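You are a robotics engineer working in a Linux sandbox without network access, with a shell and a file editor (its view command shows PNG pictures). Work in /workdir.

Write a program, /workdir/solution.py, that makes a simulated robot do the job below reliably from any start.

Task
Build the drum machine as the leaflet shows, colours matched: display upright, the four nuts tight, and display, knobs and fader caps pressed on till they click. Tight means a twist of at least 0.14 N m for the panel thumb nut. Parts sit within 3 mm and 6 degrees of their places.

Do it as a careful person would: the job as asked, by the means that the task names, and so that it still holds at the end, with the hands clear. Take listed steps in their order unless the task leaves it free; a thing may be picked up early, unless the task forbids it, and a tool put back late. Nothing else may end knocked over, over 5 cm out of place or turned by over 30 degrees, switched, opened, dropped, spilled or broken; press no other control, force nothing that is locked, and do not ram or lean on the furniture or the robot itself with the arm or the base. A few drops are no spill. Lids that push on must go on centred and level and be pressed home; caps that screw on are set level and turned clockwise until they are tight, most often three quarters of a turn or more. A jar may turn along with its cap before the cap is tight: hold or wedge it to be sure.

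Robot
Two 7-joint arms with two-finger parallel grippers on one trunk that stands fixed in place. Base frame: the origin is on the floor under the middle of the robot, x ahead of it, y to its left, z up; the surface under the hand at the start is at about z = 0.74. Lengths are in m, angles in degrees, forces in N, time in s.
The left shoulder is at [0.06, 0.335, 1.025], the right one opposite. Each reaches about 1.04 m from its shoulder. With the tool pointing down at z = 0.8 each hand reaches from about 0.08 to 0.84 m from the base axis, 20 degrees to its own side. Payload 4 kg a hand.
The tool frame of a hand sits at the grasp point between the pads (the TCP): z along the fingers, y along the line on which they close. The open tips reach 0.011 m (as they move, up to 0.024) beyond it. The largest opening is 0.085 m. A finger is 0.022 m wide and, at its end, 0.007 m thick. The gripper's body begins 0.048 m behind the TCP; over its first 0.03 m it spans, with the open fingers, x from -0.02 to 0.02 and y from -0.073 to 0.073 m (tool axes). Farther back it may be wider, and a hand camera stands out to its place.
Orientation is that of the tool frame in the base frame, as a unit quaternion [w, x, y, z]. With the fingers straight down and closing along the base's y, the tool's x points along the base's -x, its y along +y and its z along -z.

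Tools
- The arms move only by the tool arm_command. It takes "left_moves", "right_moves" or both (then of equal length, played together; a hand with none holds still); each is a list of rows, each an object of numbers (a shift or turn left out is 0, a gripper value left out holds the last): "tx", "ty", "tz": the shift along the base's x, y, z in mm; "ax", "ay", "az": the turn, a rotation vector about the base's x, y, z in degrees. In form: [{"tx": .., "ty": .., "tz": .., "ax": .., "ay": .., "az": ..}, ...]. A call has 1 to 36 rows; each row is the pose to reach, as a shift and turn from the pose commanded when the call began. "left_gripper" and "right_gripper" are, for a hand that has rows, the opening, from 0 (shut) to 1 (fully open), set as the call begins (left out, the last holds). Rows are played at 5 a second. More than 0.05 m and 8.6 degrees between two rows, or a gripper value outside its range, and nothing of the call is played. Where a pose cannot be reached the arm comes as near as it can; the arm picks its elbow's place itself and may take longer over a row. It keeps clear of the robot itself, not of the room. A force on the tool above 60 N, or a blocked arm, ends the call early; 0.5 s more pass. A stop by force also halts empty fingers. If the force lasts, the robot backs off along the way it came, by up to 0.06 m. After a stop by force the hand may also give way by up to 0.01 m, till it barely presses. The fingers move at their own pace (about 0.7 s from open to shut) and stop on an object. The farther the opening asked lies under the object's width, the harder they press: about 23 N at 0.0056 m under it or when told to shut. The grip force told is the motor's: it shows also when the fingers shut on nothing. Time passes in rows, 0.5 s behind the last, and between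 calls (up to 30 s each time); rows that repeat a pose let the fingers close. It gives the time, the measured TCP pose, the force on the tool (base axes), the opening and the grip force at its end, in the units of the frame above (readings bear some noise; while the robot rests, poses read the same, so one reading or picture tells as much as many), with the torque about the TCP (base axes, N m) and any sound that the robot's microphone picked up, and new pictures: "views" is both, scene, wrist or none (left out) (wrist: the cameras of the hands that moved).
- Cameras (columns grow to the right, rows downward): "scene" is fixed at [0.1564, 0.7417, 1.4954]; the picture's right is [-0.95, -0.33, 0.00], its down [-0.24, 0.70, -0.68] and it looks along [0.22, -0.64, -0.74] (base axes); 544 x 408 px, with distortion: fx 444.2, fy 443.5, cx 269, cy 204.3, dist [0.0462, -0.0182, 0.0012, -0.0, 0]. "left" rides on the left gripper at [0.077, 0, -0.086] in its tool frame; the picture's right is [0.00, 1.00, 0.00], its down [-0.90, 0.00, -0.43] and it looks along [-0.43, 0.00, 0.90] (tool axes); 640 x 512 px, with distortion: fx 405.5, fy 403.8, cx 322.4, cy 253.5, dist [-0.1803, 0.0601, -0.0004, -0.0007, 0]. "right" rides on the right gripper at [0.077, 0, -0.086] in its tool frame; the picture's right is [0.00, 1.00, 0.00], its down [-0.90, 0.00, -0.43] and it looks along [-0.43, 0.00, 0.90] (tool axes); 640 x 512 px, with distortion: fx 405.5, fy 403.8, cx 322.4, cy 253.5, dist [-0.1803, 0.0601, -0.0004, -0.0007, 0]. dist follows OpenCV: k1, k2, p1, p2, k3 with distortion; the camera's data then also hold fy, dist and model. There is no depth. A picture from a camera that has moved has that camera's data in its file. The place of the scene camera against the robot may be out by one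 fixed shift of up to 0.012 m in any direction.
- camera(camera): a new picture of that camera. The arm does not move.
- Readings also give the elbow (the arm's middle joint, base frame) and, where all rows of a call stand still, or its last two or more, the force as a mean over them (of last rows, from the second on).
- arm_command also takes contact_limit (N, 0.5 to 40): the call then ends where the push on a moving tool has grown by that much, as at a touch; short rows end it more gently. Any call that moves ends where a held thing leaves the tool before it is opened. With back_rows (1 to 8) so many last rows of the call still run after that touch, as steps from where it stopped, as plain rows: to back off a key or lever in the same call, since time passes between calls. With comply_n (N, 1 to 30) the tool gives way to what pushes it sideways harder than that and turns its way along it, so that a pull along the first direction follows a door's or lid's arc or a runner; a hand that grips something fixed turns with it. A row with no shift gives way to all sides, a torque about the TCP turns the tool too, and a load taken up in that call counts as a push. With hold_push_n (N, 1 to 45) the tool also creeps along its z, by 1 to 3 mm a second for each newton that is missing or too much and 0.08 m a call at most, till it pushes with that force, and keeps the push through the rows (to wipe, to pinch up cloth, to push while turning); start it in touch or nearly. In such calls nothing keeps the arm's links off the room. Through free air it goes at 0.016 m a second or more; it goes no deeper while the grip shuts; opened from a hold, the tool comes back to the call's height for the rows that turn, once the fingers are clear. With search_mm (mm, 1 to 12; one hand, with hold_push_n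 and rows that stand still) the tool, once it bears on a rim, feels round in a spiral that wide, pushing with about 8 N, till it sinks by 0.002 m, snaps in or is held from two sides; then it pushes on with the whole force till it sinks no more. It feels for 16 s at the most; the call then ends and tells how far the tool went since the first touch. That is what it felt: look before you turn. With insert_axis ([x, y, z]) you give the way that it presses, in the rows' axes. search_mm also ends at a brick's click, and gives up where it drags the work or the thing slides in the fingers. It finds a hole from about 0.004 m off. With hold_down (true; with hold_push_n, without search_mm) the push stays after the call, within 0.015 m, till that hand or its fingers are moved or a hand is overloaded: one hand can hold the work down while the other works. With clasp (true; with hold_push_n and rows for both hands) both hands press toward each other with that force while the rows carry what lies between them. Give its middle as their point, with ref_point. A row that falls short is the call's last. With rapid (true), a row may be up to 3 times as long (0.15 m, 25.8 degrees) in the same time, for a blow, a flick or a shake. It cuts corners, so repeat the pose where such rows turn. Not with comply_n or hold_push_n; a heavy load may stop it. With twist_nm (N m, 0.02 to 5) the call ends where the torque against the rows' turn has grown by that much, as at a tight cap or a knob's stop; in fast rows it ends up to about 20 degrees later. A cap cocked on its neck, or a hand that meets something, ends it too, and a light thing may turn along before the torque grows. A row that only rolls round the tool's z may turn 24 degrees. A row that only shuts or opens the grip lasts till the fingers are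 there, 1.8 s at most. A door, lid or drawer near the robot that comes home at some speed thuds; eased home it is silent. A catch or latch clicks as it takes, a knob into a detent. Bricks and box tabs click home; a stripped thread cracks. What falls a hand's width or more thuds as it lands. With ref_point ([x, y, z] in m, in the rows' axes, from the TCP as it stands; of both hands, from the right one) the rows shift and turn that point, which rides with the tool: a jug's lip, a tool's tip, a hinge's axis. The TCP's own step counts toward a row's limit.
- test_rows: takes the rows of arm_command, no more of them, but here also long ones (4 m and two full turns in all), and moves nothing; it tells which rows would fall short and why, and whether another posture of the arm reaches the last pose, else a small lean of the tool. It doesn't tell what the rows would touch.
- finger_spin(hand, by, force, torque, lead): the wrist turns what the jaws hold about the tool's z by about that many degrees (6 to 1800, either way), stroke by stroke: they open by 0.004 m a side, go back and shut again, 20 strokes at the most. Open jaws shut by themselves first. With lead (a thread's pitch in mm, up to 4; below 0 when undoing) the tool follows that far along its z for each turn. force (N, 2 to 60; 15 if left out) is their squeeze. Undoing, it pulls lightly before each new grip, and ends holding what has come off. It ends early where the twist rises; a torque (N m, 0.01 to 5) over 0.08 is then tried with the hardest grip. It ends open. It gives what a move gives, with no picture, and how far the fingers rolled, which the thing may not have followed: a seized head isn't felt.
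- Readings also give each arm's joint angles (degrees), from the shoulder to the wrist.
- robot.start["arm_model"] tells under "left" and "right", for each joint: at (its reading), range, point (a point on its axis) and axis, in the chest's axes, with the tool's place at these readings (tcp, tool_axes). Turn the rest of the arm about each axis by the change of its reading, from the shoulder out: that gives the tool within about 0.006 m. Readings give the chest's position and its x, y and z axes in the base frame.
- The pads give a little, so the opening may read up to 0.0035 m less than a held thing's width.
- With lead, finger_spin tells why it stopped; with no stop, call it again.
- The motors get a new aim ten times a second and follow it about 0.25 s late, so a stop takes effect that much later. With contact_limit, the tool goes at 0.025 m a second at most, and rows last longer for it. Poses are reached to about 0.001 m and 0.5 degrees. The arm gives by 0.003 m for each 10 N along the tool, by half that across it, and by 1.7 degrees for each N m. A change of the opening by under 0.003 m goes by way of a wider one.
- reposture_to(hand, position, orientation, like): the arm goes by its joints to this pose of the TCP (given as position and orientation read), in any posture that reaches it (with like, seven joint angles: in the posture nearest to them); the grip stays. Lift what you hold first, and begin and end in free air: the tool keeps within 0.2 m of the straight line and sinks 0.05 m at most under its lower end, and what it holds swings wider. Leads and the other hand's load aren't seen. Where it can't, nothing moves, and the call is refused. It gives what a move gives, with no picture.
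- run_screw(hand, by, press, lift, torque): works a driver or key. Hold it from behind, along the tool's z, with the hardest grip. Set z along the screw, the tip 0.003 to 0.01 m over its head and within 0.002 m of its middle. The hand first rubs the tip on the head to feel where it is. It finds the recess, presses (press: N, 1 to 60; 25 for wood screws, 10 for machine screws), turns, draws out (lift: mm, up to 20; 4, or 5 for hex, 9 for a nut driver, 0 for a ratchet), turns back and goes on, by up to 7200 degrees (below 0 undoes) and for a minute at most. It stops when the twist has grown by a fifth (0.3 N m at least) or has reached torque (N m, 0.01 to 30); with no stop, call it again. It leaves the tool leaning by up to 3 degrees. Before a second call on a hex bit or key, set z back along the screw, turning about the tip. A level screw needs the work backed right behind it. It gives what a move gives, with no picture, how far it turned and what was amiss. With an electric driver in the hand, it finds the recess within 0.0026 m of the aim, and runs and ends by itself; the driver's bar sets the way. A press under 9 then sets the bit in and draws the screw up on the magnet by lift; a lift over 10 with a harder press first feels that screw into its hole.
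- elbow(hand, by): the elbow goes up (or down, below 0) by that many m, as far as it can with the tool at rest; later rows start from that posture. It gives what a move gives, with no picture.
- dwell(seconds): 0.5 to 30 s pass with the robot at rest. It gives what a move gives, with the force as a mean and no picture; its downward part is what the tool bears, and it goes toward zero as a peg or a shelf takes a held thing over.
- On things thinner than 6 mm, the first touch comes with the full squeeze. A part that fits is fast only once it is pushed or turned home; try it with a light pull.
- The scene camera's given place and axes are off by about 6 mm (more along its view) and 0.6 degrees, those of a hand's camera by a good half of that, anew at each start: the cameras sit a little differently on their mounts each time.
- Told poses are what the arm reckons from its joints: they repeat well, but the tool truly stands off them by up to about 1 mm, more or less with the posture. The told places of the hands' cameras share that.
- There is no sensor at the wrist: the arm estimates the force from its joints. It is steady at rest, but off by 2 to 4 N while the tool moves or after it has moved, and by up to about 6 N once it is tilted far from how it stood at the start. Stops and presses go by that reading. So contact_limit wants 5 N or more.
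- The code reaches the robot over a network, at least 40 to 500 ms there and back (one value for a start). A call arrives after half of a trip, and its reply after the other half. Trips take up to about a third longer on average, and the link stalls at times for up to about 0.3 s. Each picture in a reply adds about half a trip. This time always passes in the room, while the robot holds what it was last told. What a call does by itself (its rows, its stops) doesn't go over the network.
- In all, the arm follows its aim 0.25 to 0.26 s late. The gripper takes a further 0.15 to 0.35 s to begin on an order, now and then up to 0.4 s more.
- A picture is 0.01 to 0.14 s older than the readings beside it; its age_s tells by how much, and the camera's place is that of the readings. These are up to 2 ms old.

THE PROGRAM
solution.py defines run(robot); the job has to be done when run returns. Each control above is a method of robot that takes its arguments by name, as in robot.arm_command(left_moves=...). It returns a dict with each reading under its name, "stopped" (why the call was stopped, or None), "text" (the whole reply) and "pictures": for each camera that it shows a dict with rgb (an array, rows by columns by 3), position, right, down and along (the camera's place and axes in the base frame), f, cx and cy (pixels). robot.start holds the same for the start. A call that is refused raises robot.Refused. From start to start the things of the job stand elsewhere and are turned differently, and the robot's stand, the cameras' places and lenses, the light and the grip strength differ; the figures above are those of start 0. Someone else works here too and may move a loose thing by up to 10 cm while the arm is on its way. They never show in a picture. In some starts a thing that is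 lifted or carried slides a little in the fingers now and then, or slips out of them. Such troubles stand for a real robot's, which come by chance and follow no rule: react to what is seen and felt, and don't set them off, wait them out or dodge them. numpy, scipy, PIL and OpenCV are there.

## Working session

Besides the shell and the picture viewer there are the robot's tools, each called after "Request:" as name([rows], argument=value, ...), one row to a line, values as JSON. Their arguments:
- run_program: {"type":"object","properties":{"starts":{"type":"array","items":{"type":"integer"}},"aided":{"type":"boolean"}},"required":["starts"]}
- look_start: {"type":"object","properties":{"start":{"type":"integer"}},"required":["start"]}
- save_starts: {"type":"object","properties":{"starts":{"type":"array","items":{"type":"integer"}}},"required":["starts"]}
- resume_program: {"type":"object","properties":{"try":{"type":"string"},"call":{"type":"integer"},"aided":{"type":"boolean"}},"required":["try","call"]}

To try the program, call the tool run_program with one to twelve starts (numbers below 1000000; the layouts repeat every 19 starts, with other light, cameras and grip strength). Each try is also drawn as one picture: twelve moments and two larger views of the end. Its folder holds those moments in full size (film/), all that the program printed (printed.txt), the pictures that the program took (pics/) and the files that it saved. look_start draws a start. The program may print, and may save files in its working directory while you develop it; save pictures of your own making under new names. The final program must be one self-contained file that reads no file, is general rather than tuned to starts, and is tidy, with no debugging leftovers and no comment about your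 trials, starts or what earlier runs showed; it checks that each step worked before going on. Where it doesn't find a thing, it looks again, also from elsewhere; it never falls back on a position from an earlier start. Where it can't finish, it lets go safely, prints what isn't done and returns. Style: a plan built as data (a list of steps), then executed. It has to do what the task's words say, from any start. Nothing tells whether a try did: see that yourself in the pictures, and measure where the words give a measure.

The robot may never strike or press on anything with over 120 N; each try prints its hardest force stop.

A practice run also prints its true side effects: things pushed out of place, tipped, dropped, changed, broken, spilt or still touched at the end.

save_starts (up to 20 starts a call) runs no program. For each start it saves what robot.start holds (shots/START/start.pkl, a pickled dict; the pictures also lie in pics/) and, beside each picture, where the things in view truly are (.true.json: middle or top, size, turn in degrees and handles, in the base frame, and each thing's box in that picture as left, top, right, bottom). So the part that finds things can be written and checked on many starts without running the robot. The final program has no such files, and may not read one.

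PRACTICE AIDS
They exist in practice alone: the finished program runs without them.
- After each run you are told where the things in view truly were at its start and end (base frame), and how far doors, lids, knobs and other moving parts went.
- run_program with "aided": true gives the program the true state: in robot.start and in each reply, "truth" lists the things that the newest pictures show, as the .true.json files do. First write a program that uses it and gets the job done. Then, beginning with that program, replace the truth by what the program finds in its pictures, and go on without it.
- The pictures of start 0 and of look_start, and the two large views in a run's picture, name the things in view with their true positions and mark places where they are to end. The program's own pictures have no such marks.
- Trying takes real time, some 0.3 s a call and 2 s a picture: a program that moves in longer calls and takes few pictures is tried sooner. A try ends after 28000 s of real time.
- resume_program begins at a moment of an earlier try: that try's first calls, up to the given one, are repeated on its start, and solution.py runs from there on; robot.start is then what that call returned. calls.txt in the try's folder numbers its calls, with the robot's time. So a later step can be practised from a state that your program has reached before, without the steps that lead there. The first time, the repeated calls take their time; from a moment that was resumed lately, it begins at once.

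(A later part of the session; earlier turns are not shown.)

View /workdir/view/a.png

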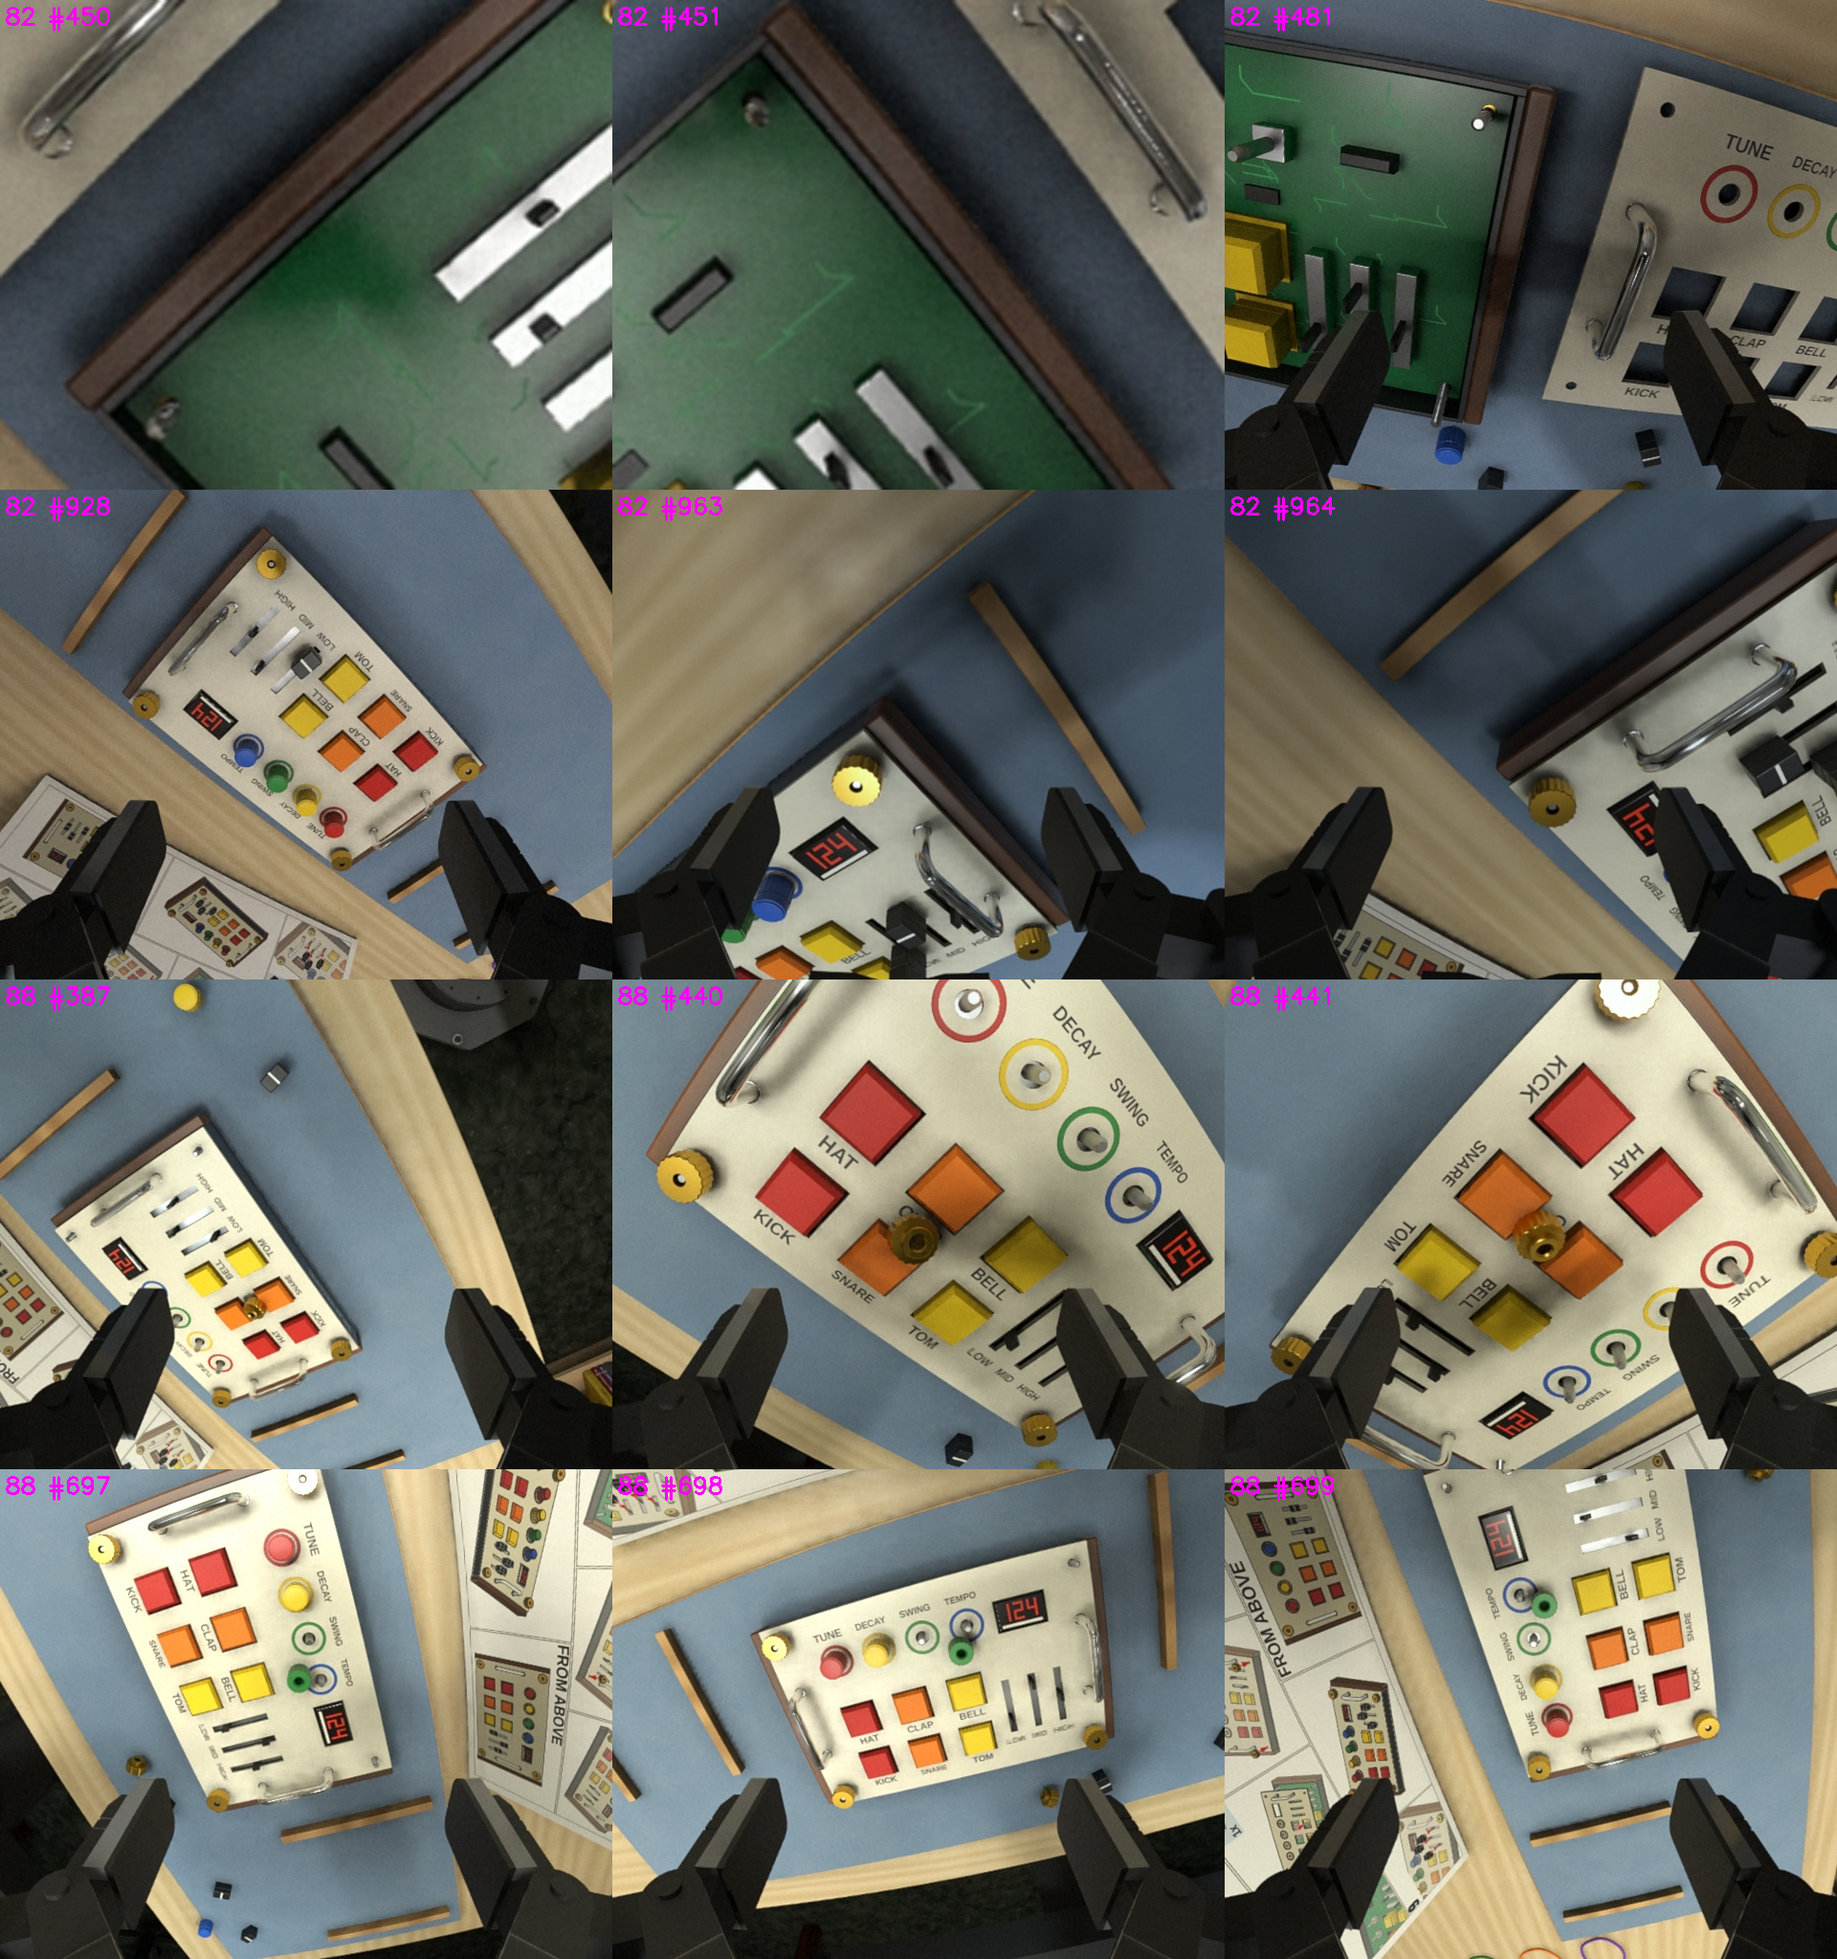

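```bash
cd /workdir; wc -l src/*; cat src/40_bench.py
```

```text
    82 src/10_geometry.py
    90 src/20_shapes.py
    48 src/24_colour.py
   209 src/26_kit.py
   216 src/30_camera.py
   242 src/40_bench.py
   172 src/42_recognise.py
    31 src/45_relief.py
   249 src/50_arm.py
   242 src/60_rig.py
   260 src/70_grips.py
   376 src/80_builder.py
    57 src/90_plan.py
  2274 total


# ---------------------------------------------------------------- what is known of the bench

AREA = np.array([[0.10, -0.75], [1.00, 0.85]])


def lattice(low, high, step):
    """Points (rows along x, columns along y) that cover a rectangle, at height 0."""
    xs, ys = (np.arange(a, b, step) for a, b in zip(low, high))
    return np.stack(np.broadcast_arrays(xs[:, None], ys[None], 0.0), -1)


def disc(diameter):
    return cv2.getStructuringElement(cv2.MORPH_ELLIPSE, (int(diameter) | 1,) * 2)


def cleaned(mask, close=1, trim=1):
    mask = cv2.morphologyEx(mask.astype(np.uint8), cv2.MORPH_CLOSE, disc(close))
    return cv2.morphologyEx(mask, cv2.MORPH_OPEN, disc(trim)) > 0


def patches(mask):
    """The connected patches of a mask, the largest first."""
    count, names, stats, _ = cv2.connectedComponentsWithStats(mask.astype(np.uint8), connectivity=4)
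    return [names == k for k in 1 + np.argsort(-stats[1:, cv2.CC_STAT_AREA])]


def tally(points, readings):
    """For each point, in how many pictures it has each label."""
    votes = np.zeros(points.shape[:-1] + (len(LABELS),), np.float32)
    for labels in readings:
        votes += labels[..., None] == LABELS
    votes[..., UNSEEN] = 0.1
    return votes


def rectangle(points, z):
    """The pose (x along the long side, pointing to the robot's right) and the sides of the rectangle round the points."""
    corners = cv2.boxPoints(cv2.minAreaRect((points[:, :2] / MM).astype(np.float32))) * MM
    long, short = sorted((corners[1] - corners[0], corners[2] - corners[1]), key=lambda side: -side @ side)
    yaw = np.degrees(np.arctan2(long[1], long[0])) % 180 - 180
    return frame(turn(Z, yaw), (*corners.mean(0), z)), np.linalg.norm([long, short], axis=1)


def footprints(kind, points, share):
    """The few poses in which a large thing's outline holds most of its colour, and least of it lies round about."""
    step = points[1, 0, 0] - points[0, 0, 0]
    offsets = lattice([-56 * step] * 2, [56.5 * step] * 2, step)
    yaws, scores = np.arange(-180, 0, 3), []
    for yaw in yaws:
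        beyond = (np.abs(offsets @ turn(Z, yaw))[..., :2] - kind.size[:2] / 2).max(-1)
        inner, ring = beyond < 0, (beyond >= 0) & (beyond < 0.03)
        scores.append(cv2.filter2D(share, -1, (inner / inner.sum() - 0.6 * ring / ring.sum()).astype(np.float32)))
    score, yaw = np.max(scores, 0), yaws[np.argmax(scores, 0)]
    for _ in range(3):
        cell = np.unravel_index(score.argmax(), score.shape)
        yield frame(turn(Z, yaw[cell]), points[cell])
        score[np.linalg.norm(points - points[cell], axis=-1) < 0.06] = -1


class Bench:
    STEP = 0.003

    def __init__(self):
        self.table = 0.74
        self.mat, self.ends, self.clutter = None, None, None
        self.large, self.rests, self.parts = {}, {}, []
        self.front = np.eye(4)      # turns the case's axes so that its lettered wall is the front one

    def overview(self, views, z):
        points = lattice(*AREA, self.STEP) + Z * z
        return points, tally(points, (view.labels_at(points) for view in views))

    def find_table(self, views):
        """Finds the mat, the table's edges, and where other large things stand on the table."""
        points, votes = self.overview(views, self.table + MAT_HEIGHT)
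        labels = votes.argmax(-1)
        found = patches(cleaned(labels == BLUE_MAT, 1, 2))
        if not found:
            raise Setback("the mat is not in sight")
        pose, _ = rectangle(points[found[0]], self.table + MAT_HEIGHT)
        self.mat = Thing(MAT, track(views, MAT.shape, pose, WIDE_FIT[1:], FLAT)[0])
        inside = carry(inverse(self.mat.pose), points)[..., :2]
        half = MAT.size[:2] / 2
        self.ends = np.zeros((2, 2))
        for axis, (side, sign) in itertools.product((0, 1), enumerate((-1, 1))):
            beyond = sign * inside[..., axis] - half[axis]
            band = (np.abs(inside[..., 1 - axis]) < half[1 - axis]) & (beyond > 0.006) & (labels != UNSEEN)
            strip = (beyond[band] / self.STEP).astype(int)
            bare = np.flatnonzero(np.bincount(strip, labels[band] == BLACK, 1) > 0.6 * np.bincount(strip, None, 1))
            self.ends[side, axis] = sign * (half[axis] + (bare[0] * self.STEP if len(bare) else 1.0))
        other = (votes[..., WOOD] < 0.5 * votes.sum(-1)) & self.on_table(points, 0.01) & ~self.mat.spans(points, 0.012)
        self.clutter = cleaned(cleaned(other, 1, 3), 7, 17)

    def on_table(self, points, margin=0.0):
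        inside = carry(inverse(self.mat.pose), points)[..., :2]
        return ((inside > self.ends[0] + margin) & (inside < self.ends[1] - margin)).all(-1)

    def is_cluttered(self, points):
        cells = np.clip(((points[..., :2] - AREA[0]) / self.STEP).round().astype(int), 0, np.array(self.clutter.shape) - 1)
        return self.clutter[cells[..., 0], cells[..., 1]]

    def guesses(self, kind, views, heights):
        """Poses at these heights in which a large thing may lie, going by its colour and size."""
        rise = 0.015 * (kind is CASE)
        nudges = list(itertools.product((0, -0.005, 0.005), (0, -0.005, 0.005), (0,) if kind is CASE else (0, 180)))
        for z in heights:
            points, votes = self.overview(views, z + rise)
            share = votes[..., kind.colours].sum(-1) / votes.sum(-1) * (self.on_table(points, 0.005) & self.mat.spans(points, 0.1))
            yield from (pose @ frame(turn(Z, yaw), (x, y, -rise)) for pose in footprints(kind, points, share) for x, y, yaw in nudges)

    def find_large(self, kind, views):
        """Finds case, board or panel by its edges. A loose board or panel may lie on its rails or on top of the machine."""
        thing, ground = self.large.get(kind), self.mat.pose[2, 3]
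        if thing in self.assembly:
            heights, stiffness, cover = [thing.pose[2, 3]], FLAT if kind is CASE else FREE, self.near(thing)
        else:
            heights, stiffness, cover = [ground] if kind is CASE else ground + np.array([0.015, 0.03, 0.045]), FREE, ()
        best, score = None, 0.33
        for pose in itertools.chain([thing.pose] if thing else [], self.guesses(kind, views, heights)):
            view = max(views, key=lambda view: view.shows(carry(pose, kind.shape.points[::20])).sum())
            fit = track([view], kind.shape, pose, WIDE_FIT[1:], stiffness, cover)
            best, score = fit if fit[1] > score else (best, score)
            if score > 0.6:
                break
        if best is None:
            raise Setback(f"the {kind.name} is not in sight")
        if thing is None and kind is CASE:
            self.large[kind] = Thing(kind, shift(z=ground - best[2, 3]) @ level(best))
        elif thing is None:
            self.large[kind], self.rests[kind] = Thing(kind, best), Thing(RAILS[kind], level(best))
        elif kind is CASE and gap(best, thing.pose)[1] > 90:
            self.relocate(thing, best @ frame(turn(Z, 180)))
        else:
            self.relocate(thing, level(best) if thing.fitted else best)

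    def known(self, without=None):
        return [thing for thing in [*self.large.values(), *self.parts] if thing.kind and thing is not without]

    def near(self, thing):
        """The known things that may stand before this one in a picture."""
        return [other for other in self.known(thing) if other.spans(thing.place, 0.04) or (thing.kind and thing.spans(other.place, 0.04))]

    @property
    def assembly(self):
        """The case and what has been fitted to it."""
        return [thing for thing in self.known() if thing.fitted or thing.kind is CASE]

    @property
    def deck(self):
        """The uppermost of case, board and panel in the assembly."""
        return max((thing for thing in self.assembly if thing.kind not in SMALL_KINDS), key=lambda thing: thing.pose[2, 3])

    @property
    def ceiling(self):
        """The height of the tallest thing on the mat."""
        return max([self.table + 0.053] + [carry(thing.pose, thing.kind.shape.corners)[:, 2].max() for thing in self.known()])

    def relocate(self, thing, pose):
        """Gives the thing a new pose; what is joined to it goes along."""
        change = pose @ inverse(thing.pose)
        for other in self.assembly if thing in self.assembly else [thing]:
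            other.pose = change @ other.pose

    def follow(self, thing, views, leeway, held=()):
        """Brings the pose of a large thing up to date with these pictures; tells whether they show it within the leeway."""
        reaches, standing = WIDE_FIT if leeway > 0.005 else WIDE_FIT[2:], thing in self.assembly
        pose, score = track(views, thing.kind.shape, thing.pose, reaches, LEVEL if standing else FREE, [*held, *self.near(thing)])
        found = score > 0.38 and gap(pose, thing.pose)[0] < leeway and not (standing and abs(pose[2, 3] - thing.pose[2, 3]) > 0.0035)
        if found:
            self.relocate(thing, pose)
        return found

    def floor(self, points, margin=0.0):
        """The height of the flat thing that a small part would lie on at these points."""
        heights = np.where(self.mat.spans(points, margin), self.mat.pose[2, 3], self.table)
        for thing in self.large.values():
            heights = np.where(thing.spans(points, margin), np.maximum(heights, thing.pose[2, 3]), heights)
        return heights

    def sunk(self, points, margin=-0.003):
        """How far the deepest of these points lies under the floor."""
        return (self.floor(points, margin) - points[:, 2]).max()

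    def buries(self, point):
        """Whether this point lies in a wall of the case or in the floor, where the middle of no part can be."""
        inside = carry(inverse(self.large[CASE].pose), point)
        return self.sunk(point[None]) > -0.001 or max(wall.depth(inside) for wall in CASE_WALLS) > -0.003

    def evidence(self, view, points, without=None):
        """The labels at these points, with all plain ground as BLUE_MAT and all that is accounted for as UNSEEN."""
        flat = points.reshape(-1, 3)
        labels = view.labels_at(flat)

        def beyond(points, z):
            return points + (points - view.eye) * ((z - points[:, 2]) / (points[:, 2] - view.eye[2]))[:, None]

        labels[labels == WOOD] = BLUE_MAT
        labels[(labels <= BLACK) & ~self.on_table(beyond(flat, self.table), 0.002)] = UNSEEN
        for thing in self.known(without):
            index = np.flatnonzero((labels != BLUE_MAT) & (labels != UNSEEN) & thing.spans(flat, 0.05))
            here, shape = flat[index], thing.kind.shape
            ground = beyond(here, self.floor(here) + 0.0003)
            if thing.kind in RAILS:
                plain = np.isin(labels[index], thing.kind.colours + (OTHER,))
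                labels[index[plain & thing.covers(beyond(here, self.table), view.eye)]] = BLUE_MAT
                covered = thing.covers(beyond(here, thing.pose[2, 3] - 0.0004), view.eye, shape.solids[1:] + shape.marks)
                covered &= thing.pose[2, 3] > ground[:, 2] - 0.004
                covered |= thing.covers(ground, view.eye, shape.solids[1:])
            else:
                covered = thing.covers(ground, view.eye)
            if thing.kind is CASE:
                covered &= np.isin(labels[index], CASE.colours + (CREAM,)) | (thing.spans(here, -0.005) & (thing is self.deck))
            elif thing.kind in SMALL_KINDS:
                covered &= (labels[index] < BLACK) | (np.abs(labels[index].astype(int) - thing.colour) < 2)
            labels[index[covered]] = UNSEEN
        return labels.reshape(points.shape[:-1])

    def spot_parts(self, views, low, high, step):
        """Notes each patch of colour in this rectangle that nothing known accounts for."""
        points = lattice(low, high, step)
        points[..., 2] = self.floor(points) + 0.009
        votes = tally(points, (self.evidence(view, points) for view in views))
        seen = votes[..., OTHER:].sum(-1)
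        raised = (votes[..., BLUE_MAT] < 0.5 * seen) & self.on_table(points, -0.008) & ~self.is_cluttered(points)
        raised &= self.mat.spans(points, 0.16)
        colours = np.where(votes[..., RED:].sum(-1) >= 0.3 * seen, RED + votes[..., RED:].argmax(-1), BLACK)

        def judged(part):
            cell = tuple(((part.place[:2] - low) / step).round().astype(int))
            return all(5 <= k < size - 5 for k, size in zip(cell, seen.shape)) and seen[cell] > 0

        self.parts = [part for part in self.parts if part.kind or not judged(part)]
        for colour in range(BLACK, BLUE + 1):
            for patch in patches(cleaned(raised & (colours == colour), 0.002 / step, 0.007 / step)):
                breadth = np.sqrt(patch.sum()) * step
                share = votes[patch][:, colour].sum() / seen[patch].sum()
                part = Thing(None, shift(*points[patch].mean(0)), colour, breadth)
                long, short = rectangle(points[patch], 0)[1]
                if 0.009 < breadth < 0.07 and long < 3 * short and share > 0.2 and judged(part):
                    self.parts.append(part)
```

```bash
cd /workdir; cat src/60_rig.py; cat src/42_recognise.py
```

```text
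# ---------------------------------------------------------------- getting about, and looking

class Rig:
    """Both arms at the bench. One works at a time; the other waits at its side."""

    def __init__(self, robot):
        self.bench = Bench()
        self.arms = [Arm(robot, name) for name in HANDS]
        self.parked, self.overview = set(), []
        self.offsets = itertools.cycle([(0.0, 0.0), (0.03, -0.05), (-0.02, 0.05)])
        self.studied, self.decoys = [], []      # places that were looked at closely, and those where nothing was
        self.shunned = []                       # tool poses at which a grip has failed

    def raised(self, pose, extra=0.0):
        """The pose raised till the hand and what it holds clear everything on the mat."""
        lowest = min(carry(pose, points)[:, 2].min() for points in finger_skins(20))
        return shift(z=max(0.0, self.bench.ceiling + 0.02 + extra - lowest)) @ pose

    def overhead(self, arm, pose, extra=0.0):
        """The pose raised, and drawn back from the leaflet and from the ends of the arm's reach."""
        pose = self.raised(pose, extra)
        if self.bench.mat and pose[2, 3] < self.bench.table + 0.28:
            farthest = max(pose[0, 3], arm.wrist(pose)[0] - 0.05)
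            pose = shift(x=min(0.0, self.bench.mat.pose[0, 3] + 0.10 - farthest)) @ pose
        return arm.at_ease(pose)

    def way_over(self, arm, pose, joints):
        """Poses that lead up from where the hand is, and straight over everything to above the pose."""
        way = arm.route(self.overhead(arm, arm.aim), self.overhead(arm, pose), joints)
        return [self.raised(arm.aim), *(self.overhead(arm, step) for step in way)]

    def swing_over(self, arm, pose, joints):
        """Takes the hand above the pose by the joints, or straight if they find no way; gives the reason for a stop, or None."""
        swing = partial(arm.swing_to, self.overhead(arm, pose, 0.06), joints)
        stop = arm.go(self.raised(arm.aim), self.overhead(arm, arm.aim, 0.06))
        if stop in (None, FELL_SHORT):
            stop = swing()
        if stop == FELL_SHORT:
            stop = arm.go(*self.way_over(arm, pose, joints))
        return swing() if stop == FELL_SHORT else stop

    def travel(self, arm, pose, **options):
        """Takes the hand up, over everything, and straight down to the pose."""
        joints = arm.posture(pose)
        if joints is None:
            raise Setback("the place is out of reach")
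        ending = [self.raised(pose)] * 2 + [blend(self.raised(pose), pose, 0.6)] + [pose] * 3
        stop = FELL_SHORT
        if arm.is_plain(arm.joints) and arm.is_plain(joints):
            stop = arm.go(*self.way_over(arm, pose, joints), *ending, **options)
        if stop == FELL_SHORT:
            stop = self.swing_over(arm, pose, joints) or arm.go(*ending, **options)
        if stop:
            arm.barred.append(arm.wrist(pose))
            raise Setback(stop)

    def lift_bars(self):
        """Lets the arms try again for the places that they have not got to."""
        for arm in self.arms:
            arm.barred.clear()

    def park(self, arm):
        """Takes the hand to the arm's own side, with the elbow out of the other arm's way."""
        if arm not in self.parked:
            pose = downward((0.30, 0.58 * arm.side, self.bench.table + 0.29), 180 + 45 * arm.side)
            self.travel(arm, pose)
            if arm.joints[2] > 30:
                arm.swing_to(pose, arm.posture(pose))
            self.parked.add(arm)

    def look_from(self, arm, pose, width=None):
        """Takes this hand to the pose, with the other out of the way, and gives its picture."""
        for other in self.arms:
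            if other is not arm:
                self.park(other)
        self.parked.discard(arm)
        self.travel(arm, pose, width=width, look=True)
        return arm.view()

    def arms_for(self, *points):
        """The arms, the best one for working at these points first."""
        def strain(arm):
            stretches = np.array([arm.stretch(downward(point + Z * 0.03)) for point in points])
            return 100 * np.maximum(np.abs(stretches - 0.485) - 0.215, 0).sum() + 0.5 * (arm in self.parked) + stretches.mean()
        return sorted(self.arms, key=strain)

    def outlooks(self, point, distance, rolls, arms):
        """An arm, and poses of it that differ by a roll of the wrist and show the point from as many sides."""
        relief = Relief(self.bench)
        for lean, arm, extra in itertools.product((0, -10, 10, -20, 20, -30, 30, -40), arms, (0, 0.02, 0.04, 0.07)):
            middle = downward(point, arm.facing(point), lean) @ shift(z=-distance - extra)
            sense = 1 if arm.side * arm.joints[6] * rolls[0] > 0 else -1
            poses = [middle @ frame(turn(Z, sense * roll)) for roll in rolls]
            if all(arm.posture(pose) is not None and relief.clearance(pose, STROKE) > 0.012 for pose in poses):
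                return arm, poses
        raise Setback("no hand can look at that place")

    def look_round(self, point, distance, rolls, arms):
        """Pictures of the point from several sides, each taken when it is asked for."""
        arm, poses = self.outlooks(point, distance, rolls, arms)
        yield self.look_from(arm, poses[0], STROKE)
        for pose in poses[1:]:
            yield arm.look(pose)

    def survey(self):
        """Takes pictures of the whole working area, each time from a little elsewhere, and finds the large things in them."""
        self.overview, offset = [], next(self.offsets)
        for arm in sorted(self.arms, key=lambda arm: arm in self.parked):
            views = []
            for x, y in ((0.66, 0.14), (0.36, 0.14), (0.36, 0.43), (0.66, 0.43)):
                point = np.array([x + offset[0], arm.side * y + offset[1], self.bench.table])
                views.append(self.look_from(arm, arm.at_ease(arm.vantage(point, 0.43, 180, 0 if x < 0.5 else -20)), STROKE))
            arm.cast = find_cast(views)
            self.overview += views
        self.bench.find_table(self.overview)
        loose = [kind for kind in (BOARD, PANEL, CASE) if self.bench.large.get(kind) not in self.bench.assembly]
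        for kind in loose:
            self.bench.find_large(kind, self.overview)
        deck = self.bench.deck
        if not any(deck.spans(self.bench.large[kind].place, 0.05) for kind in loose):
            self.bench.find_large(deck.kind, self.overview)

    def take_stock(self):
        """Notes where small parts lie in the pictures of the last survey."""
        for view in self.overview:
            view.refresh()
        self.bench.find_table(self.overview)
        self.bench.find_large(self.bench.deck.kind, self.overview)
        self.bench.spot_parts(self.overview, *AREA, 0.002)

    def tune_camera(self, hand):
        """Calibrates that hand's camera on the board or the panel, whichever lies nearer."""
        arm = self.arms[HANDS.index(hand)]
        thing = min((self.bench.large[kind] for kind in RAILS), key=lambda thing: np.linalg.norm(thing.place - arm.shoulder))
        point, views = thing.pose[:3, 3], []
        for roll, distance, pitch in ((-135, 0.14, 0), (-70, 0.12, 15), (0, 0.09, -12), (70, 0.10, 0), (135, 0.13, 15)):
            poses = [downward(point, arm.facing(point), lean) @ frame(turn(Z, roll) @ turn(Y, -pitch)) @ shift(z=-distance)
                     for lean in (0, -10, -20, -30)]
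            views += [self.look_from(arm, pose, STROKE) for pose in [pose for pose in poses if arm.posture(pose) is not None][:1]]
        fits = [hunt(view, thing.kind.shape, thing.pose) for view in views]
        good = [(view, pose) for view, (pose, score) in zip(views, fits) if score > 0.45]
        if len(good) < 3 or max(gap(pose, good[0][1])[0] for _, pose in good) > 0.035:
            self.survey()
            raise Setback(f"the {thing.kind.name} is not where it was")
        height = self.bench.mat.pose[2, 3] - RAILS[thing.kind].shape.corners[:, 2].min()
        thing.pose = calibrate(arm, [view for view, _ in good], thing.kind.shape, [pose for _, pose in good], height)
        self.bench.rests[thing.kind].pose = level(thing.pose)

    def measure(self, thing, arms):
        """Looks at a large thing from opposite sides, to learn just where it is now, and where the case under it is."""
        case = self.bench.large[CASE]
        for again in (False, True):
            views = list(self.look_round(thing.pose[:3, 3], 0.13, (-90, 0, 90), arms))
            if self.bench.follow(thing, views, 0.04):
                if thing not in self.bench.assembly and case.spans(thing.place):
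                    self.bench.follow(case, views, 0.01)
                return
            if not again:
                self.survey()
        raise Setback(f"the {thing.kind.name} cannot be made out")

    def search_near(self, point):
        """Looks for small parts round a place where one was moved or dropped."""
        views = list(self.look_round(np.r_[point[:2], self.bench.table], 0.24, (-90, 0, 90), self.arms_for(point)))
        self.bench.spot_parts(views, point[:2] - 0.17, point[:2] + 0.17, 0.0015)

    def study(self, patch, arms):
        """Looks closely at a patch of colour. Gives the part that lies there, which is then known, or None."""
        views, place, deck = [], patch.place, self.bench.deck
        earlier = sum(np.linalg.norm(place - other) < 0.015 for other in self.studied)
        rolls, distance = ((-60, 60, 150), (-125, -5, 115))[earlier % 2], (0.055, 0.07)[earlier // 2 % 2]
        self.studied.append(place)
        self.decoys.append(place)
        for view in self.look_round(place, distance, rolls, arms):
            views.append(view)
            if len(views) > 1:
                if deck.spans(place):
                    self.bench.follow(deck, views, 0.005)
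                part, sure = Sighting(self.bench, views, patch).recognise()
                if sure:
                    break
        self.bench.parts.remove(patch)
        if part:
            self.decoys.pop()
            self.bench.parts = [other for other in self.bench.parts if other.fitted or np.linalg.norm(other.place - part.place) > 0.01]
            self.bench.parts.append(part)
        self.bench.spot_parts(views, place[:2] - 0.06, place[:2] + 0.06, 0.0012)
        if part is None and sure:
            self.decoys.pop()
            self.search_near(place)
            self.decoys.append(place)
        return part

    def suspect(self, place, like):
        """Notes that a part like this one may be at the place, unseen so far."""
        self.decoys.clear()
        self.bench.parts.append(Thing(None, shift(*place), like.colour, like.breadth))

    def is_decoy(self, part):
        """Whether this is a patch at which close looks from all sides have found nothing."""
        return part.kind is None and sum(np.linalg.norm(part.place - decoy) < 0.008 for decoy in self.decoys) > 1

    def candidates(self, kind, colour, goal, leeway):
        """The loose parts and patches that may be such a part, the likeliest and nearest first."""
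        def unlikeness(part):
            if part.kind:
                return -1 if part.kind is kind and part.colour == colour else np.inf
            if self.is_decoy(part):
                return np.inf
            off_colour = 0 if part.colour == colour else 0.5 if part.colour in kind.accents else 2
            return 3 * abs(np.log(part.breadth / np.sqrt(kind.size[:2].prod()))) + off_colour

        parts = [part for part in self.bench.parts if not part.fitted and unlikeness(part) < leeway]
        return sorted(parts, key=lambda part: unlikeness(part) + np.linalg.norm(part.place - goal))

    def find(self, kind, colour, goal):
        """A loose part of this kind and colour, looked at closely. Looks again, and from elsewhere, till there is one."""
        looks = [], [], [partial(self.search_near, goal)], [self.decoys.clear, self.survey, self.take_stock]
        for leeway, actions in zip((1.3, 2.5, 2.5, 6.0), looks):
            for action in actions:
                action()
            for _ in range(10):
                parts = self.candidates(kind, colour, goal, leeway)
                if not parts:
                    break
                if parts[0].kind:
                    return parts[0]
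                self.study(parts[0], self.arms_for(parts[0].place, goal))
        raise Setback(f"no {kind.name} of that colour is in sight")

    def lettering(self, case):
        """Whether the wall that is the front one in this pose of the case bears the name."""
        first, last, y, z = NAME_ON_CASE
        wall = carry(case, at_height(np.c_[np.arange(first, last, 0.5), np.full(2 * (last - first), y)], z))
        before = wall.mean(0) - 0.05 * case[:3, 1]
        for view in self.look_round(before, 0.075, (-130, -40, 40, 130), self.arms_for(before)):
            if unit(view.eye - wall.mean(0)) @ -case[:3, 1] > 0.3 and view.shows(wall).mean() > 0.7:
                light = view.sample(view.balanced[1], view.project(wall[view.shows(wall)])[None])[0]
                return np.median(np.ptp(np.lib.stride_tricks.sliding_window_view(light, 14), axis=1)) > 0.22
        raise Setback("the wall of the case cannot be seen")


# ---------------------------------------------------------------- telling what a small part is, and how it lies

@cache
def attitudes(kind):
    """Rotations spread over all the ways in which a part can lie."""
    spins = [0] if kind.turns is None else range(0, min(180, 360 // len(kind.turns)), 15)
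    found = []
    for slope in np.linspace(0, 180, 9)[:9 if kind in (PAD, NUT) else 5]:
        for bearing in np.linspace(0, 360, max(1, round(16 * np.sin(np.radians(slope)))), endpoint=False):
            found += [turn(Z, bearing) @ turn(Y, slope) @ turn(Z, spin) for spin in spins]
    return np.array(found)


def lookalikes(kind, pose):
    """The poses in which the part fills about the same room."""
    turns = {PAD: [], NUT: [(X, 180)], KNOB: [(X, 180)], CAP: [(X, 180)],
             DISPLAY: [(X, 180), (Y, 180), (Z, 180), (X, 90), (X, -90), (Y + Z, 180), (Y - Z, 180)]}[kind]
    return [pose] + [pose @ shift(*kind.middle) @ frame(turn(*about)) @ shift(*-kind.middle) for about in turns]


def signs_seen(views, kind, pose):
    """From -1 to 1: how well the marks on the part's top and underside agree with this pose."""
    agreement, weights = 0.0, 0.3
    for view, sign in itertools.product(views, kind.signs):
        inner, outer = (carry(pose, at_height(patch, sign.z)) for patch in (sign.inner, sign.outer))
        facing = unit(view.eye - inner.mean(0)) @ pose[:3, 2] * (1 if sign.z else -1)
        if facing > 0.2 and view.shows(np.r_[inner, outer]).all():
            tint, light = view.balanced
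            image = np.ascontiguousarray(tint[..., 0]) if sign.redness else light
            first, second = (view.sample(image, view.project(points)[None]).mean() for points in (inner, outer))
            share = (first - second) / sign.contrast if sign.contrast else 1 - abs(first - second) / (0.15 if sign.redness else 0.4)
            agreement += facing * (2 * np.clip(share, 0, 1) - 1)
            weights += facing
    return agreement / weights


class Sighting:
    """What a few close pictures show round one place, each laid out on the level plane through it."""
    STEP, HALF = 0.001, 0.042

    def __init__(self, bench, views, part):
        self.bench, self.views, self.place = bench, views, part.place
        self.low = self.place[:2] - self.HALF
        points = lattice(self.low, self.place[:2] + self.HALF, self.STEP) + Z * self.place[2]
        self.labels = [bench.evidence(view, points, part) for view in views]
        self.lights = [view.sample(view.balanced[1], view.project(points)) for view in views]
        self.neighbours = bench.near(part)
        self.core = np.linalg.norm(points - self.place, axis=-1) < 0.012

    def colours(self):
        """The colours that fill a fair share of the place."""
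        counts = np.bincount(np.concatenate([labels[self.core] for labels in self.labels]), minlength=len(LABELS))
        return [colour for colour in range(BLACK, BLUE + 1) if counts[colour] > 0.12 * counts[OTHER:].sum()]

    def votes(self, kind, colour):
        """For each picture, how much each cell speaks for or against being that part."""
        worth = np.full(len(LABELS), -0.6, np.float32)
        worth[[UNSEEN, OTHER, CREAM, BLUE_MAT]] = 0, 0.1, -0.1, -1
        worth[list(kind.accents or [BLACK])] = 0.1 if kind.accents else -0.2
        worth[colour] = 1
        votes = [worth[labels] for labels in self.labels]
        if colour == BLACK:
            for cells, labels, light in zip(votes, self.labels, self.lights):
                cells[labels == BLUE_MAT] = np.clip((-0.8 - light[labels == BLUE_MAT]) / 0.35, -1, 0.6)
        return votes

    def support(self, votes, corners):
        """The votes within the outline of each of these sets of corners."""
        totals = np.zeros(len(corners))
        for view, cells in zip(self.views, votes):
            rays = corners - view.eye
            flat = view.eye[:2] + rays[..., :2] * (self.place[2] - view.eye[2]) / rays[..., 2:]
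            for k, points in enumerate((16 * (flat - self.low)[..., ::-1] / self.STEP).astype(np.int32)):
                mask = cv2.fillConvexPoly(np.zeros_like(cells), cv2.convexHull(points), 1.0, shift=4)
                totals[k] += cells.ravel() @ mask.ravel()
        return totals

    def climb(self, votes, kind, centre, rot, steps):
        """Shifts and turns the part while that gains votes."""
        corners = kind.shape.corners - kind.middle
        for distance, angle in steps:
            moves = [(np.zeros(3), np.eye(3))] + [(axis * distance, np.eye(3)) for axis in (X, Y, Z, -X, -Y, -Z)]
            moves += [(np.zeros(3), turn(axis, angle)) for axis in (X, Y, Z, -X, -Y, -Z) if angle]
            for _ in range(8):
                totals = self.support(votes, np.array([corners @ (spin @ rot).T + centre + way for way, spin in moves]))
                way, spin = moves[totals.argmax()]
                centre, rot = centre + way, spin @ rot
                if not totals.argmax():
                    break
        return totals.max(), centre, rot

    def outlines(self, kind, colour):
        """A few poses in which the part's outline fits the patch of this colour, with their votes."""
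        votes, corners = self.votes(kind, colour), kind.shape.corners - kind.middle
        rots, centre = attitudes(kind), self.place
        some = rots[::1 if kind.turns is None else 5]
        for distance in (0.003, 0.0015):
            rot = some[self.support(votes, corners @ some.transpose(0, 2, 1) + centre).argmax()]
            centre = self.climb(votes, kind, centre, rot, ((distance, 0),))[1]
        totals = self.support(votes, corners @ rots.transpose(0, 2, 1) + centre)
        upright = np.argmax(np.where(rots[:, 2, 2] > 0.99, totals, -np.inf))
        chosen = []
        for k in [upright, *np.argsort(-totals)]:
            if len(chosen) < 4 and all(abs(rots[k][:, 2] @ rots[other][:, 2]) < 0.8 for other in chosen):
                chosen.append(k)
        found = [self.climb(votes, kind, centre, rots[k], ((0.0015, 10), (0.0007, 5))) for k in chosen]
        found.append(self.climb(votes, kind, centre, rots[upright], ((0.0007, 0),)))
        return [(total, kind, colour, frame(rot, at - rot @ kind.middle)) for total, at, rot in found]

    def afloat(self, kind, pose):
        """How far a part in this pose keeps from all that could bear it."""
        points = carry(pose, np.r_[kind.shape.points, np.outer((0, 1, 2), kind.middle)])
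        depths = [solid.depth(carry(inverse(thing.pose), points)).max() for thing in self.neighbours for solid in thing.kind.shape.solids]
        return -max([self.bench.sunk(points, 0.003), *depths])

    def judge(self, kind, colour, pose, most):
        """Fits the edges from this pose on; gives a merit and the part."""
        pose, edges = track(self.views, kind.shape, pose, (5, 3, 2, 1.5), FREE, self.neighbours)
        corners = carry(pose, kind.shape.corners)
        filled = self.support(self.votes(kind, colour), corners[None])[0] / most
        off = max(self.bench.sunk(corners), self.afloat(kind, pose))
        merit = filled + edges + 0.25 * signs_seen(self.views, kind, pose) - np.clip((off - 0.0012) / 0.008, 0, 0.35)
        return merit, edges, Thing(kind, pose, colour)

    def verdicts(self):
        guesses = [guess for colour in self.colours() for kind in SMALL_KINDS if colour in kind.colours for guess in self.outlines(kind, colour)]
        most = max((guess[0] for guess in guesses), default=0)
        verdicts, tried = [], []
        for total, kind, colour, guess in sorted(guesses, key=lambda guess: -guess[0]):
            least = max((0.65 if tilt(guess) < 1 else 0.8) * most, 60 * len(self.views))
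            for pose in lookalikes(kind, guess) if total > least else ():
                if not any(kind is other and alike(kind, pose, earlier, 0.002, 9) for other, earlier in tried):
                    tried.append((kind, pose))
                    verdicts.append(self.judge(kind, colour, pose, most))
        return sorted((verdict for verdict in verdicts if not self.bench.buries(verdict[2].place)), key=lambda verdict: -verdict[0])

    def recognise(self):
        """The small part that explains the pictures best, or None; and whether that is beyond doubt."""
        verdicts = self.verdicts()
        if not verdicts:
            return None, not self.colours()
        merit, edges, part = verdicts[0]
        if merit < 1.1 or edges < 0.24:
            return None, False
        rivals = [other for other, _, rival in verdicts if rival.kind is not part.kind or not alike(part.kind, part.pose, rival.pose, 0.003, 12)]
        pose = squared_up(part.kind, part.pose)
        part.pose = shift(z=np.clip(self.bench.sunk(carry(pose, part.kind.shape.corners)), 0, 0.002)) @ pose
        part.breadth = np.sqrt(part.kind.size[:2].prod())
        return part, edges > 0.35 and merit - max(rivals, default=0) > 0.15


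def squared_up(kind, pose):
    """The pose set level if it nearly is; a round part is also turned so that its x is level."""
    if tilt(pose) < 7:
        rot = level(pose)[:3, :3]
    elif kind.turns is None:
        across = unit(np.cross(Z, pose[:3, 2]))
        rot = np.c_[across, np.cross(pose[:3, 2], across), pose[:3, 2]]
    else:
        rot = pose[:3, :3]
    return frame(rot, carry(pose, kind.middle) - rot @ kind.middle)


def alike(kind, a, b, distance, angle):
    """Whether two poses of a part differ by no more than this, its symmetry aside."""
    if kind.turns is None:
        off = tilt(inverse(a) @ b)
    else:
        off = min(gap(a @ frame(turn(Z, spin)), b)[1] for spin in kind.turns)
    return off < angle and np.linalg.norm(carry(a, kind.middle) - carry(b, kind.middle)) < distance
```

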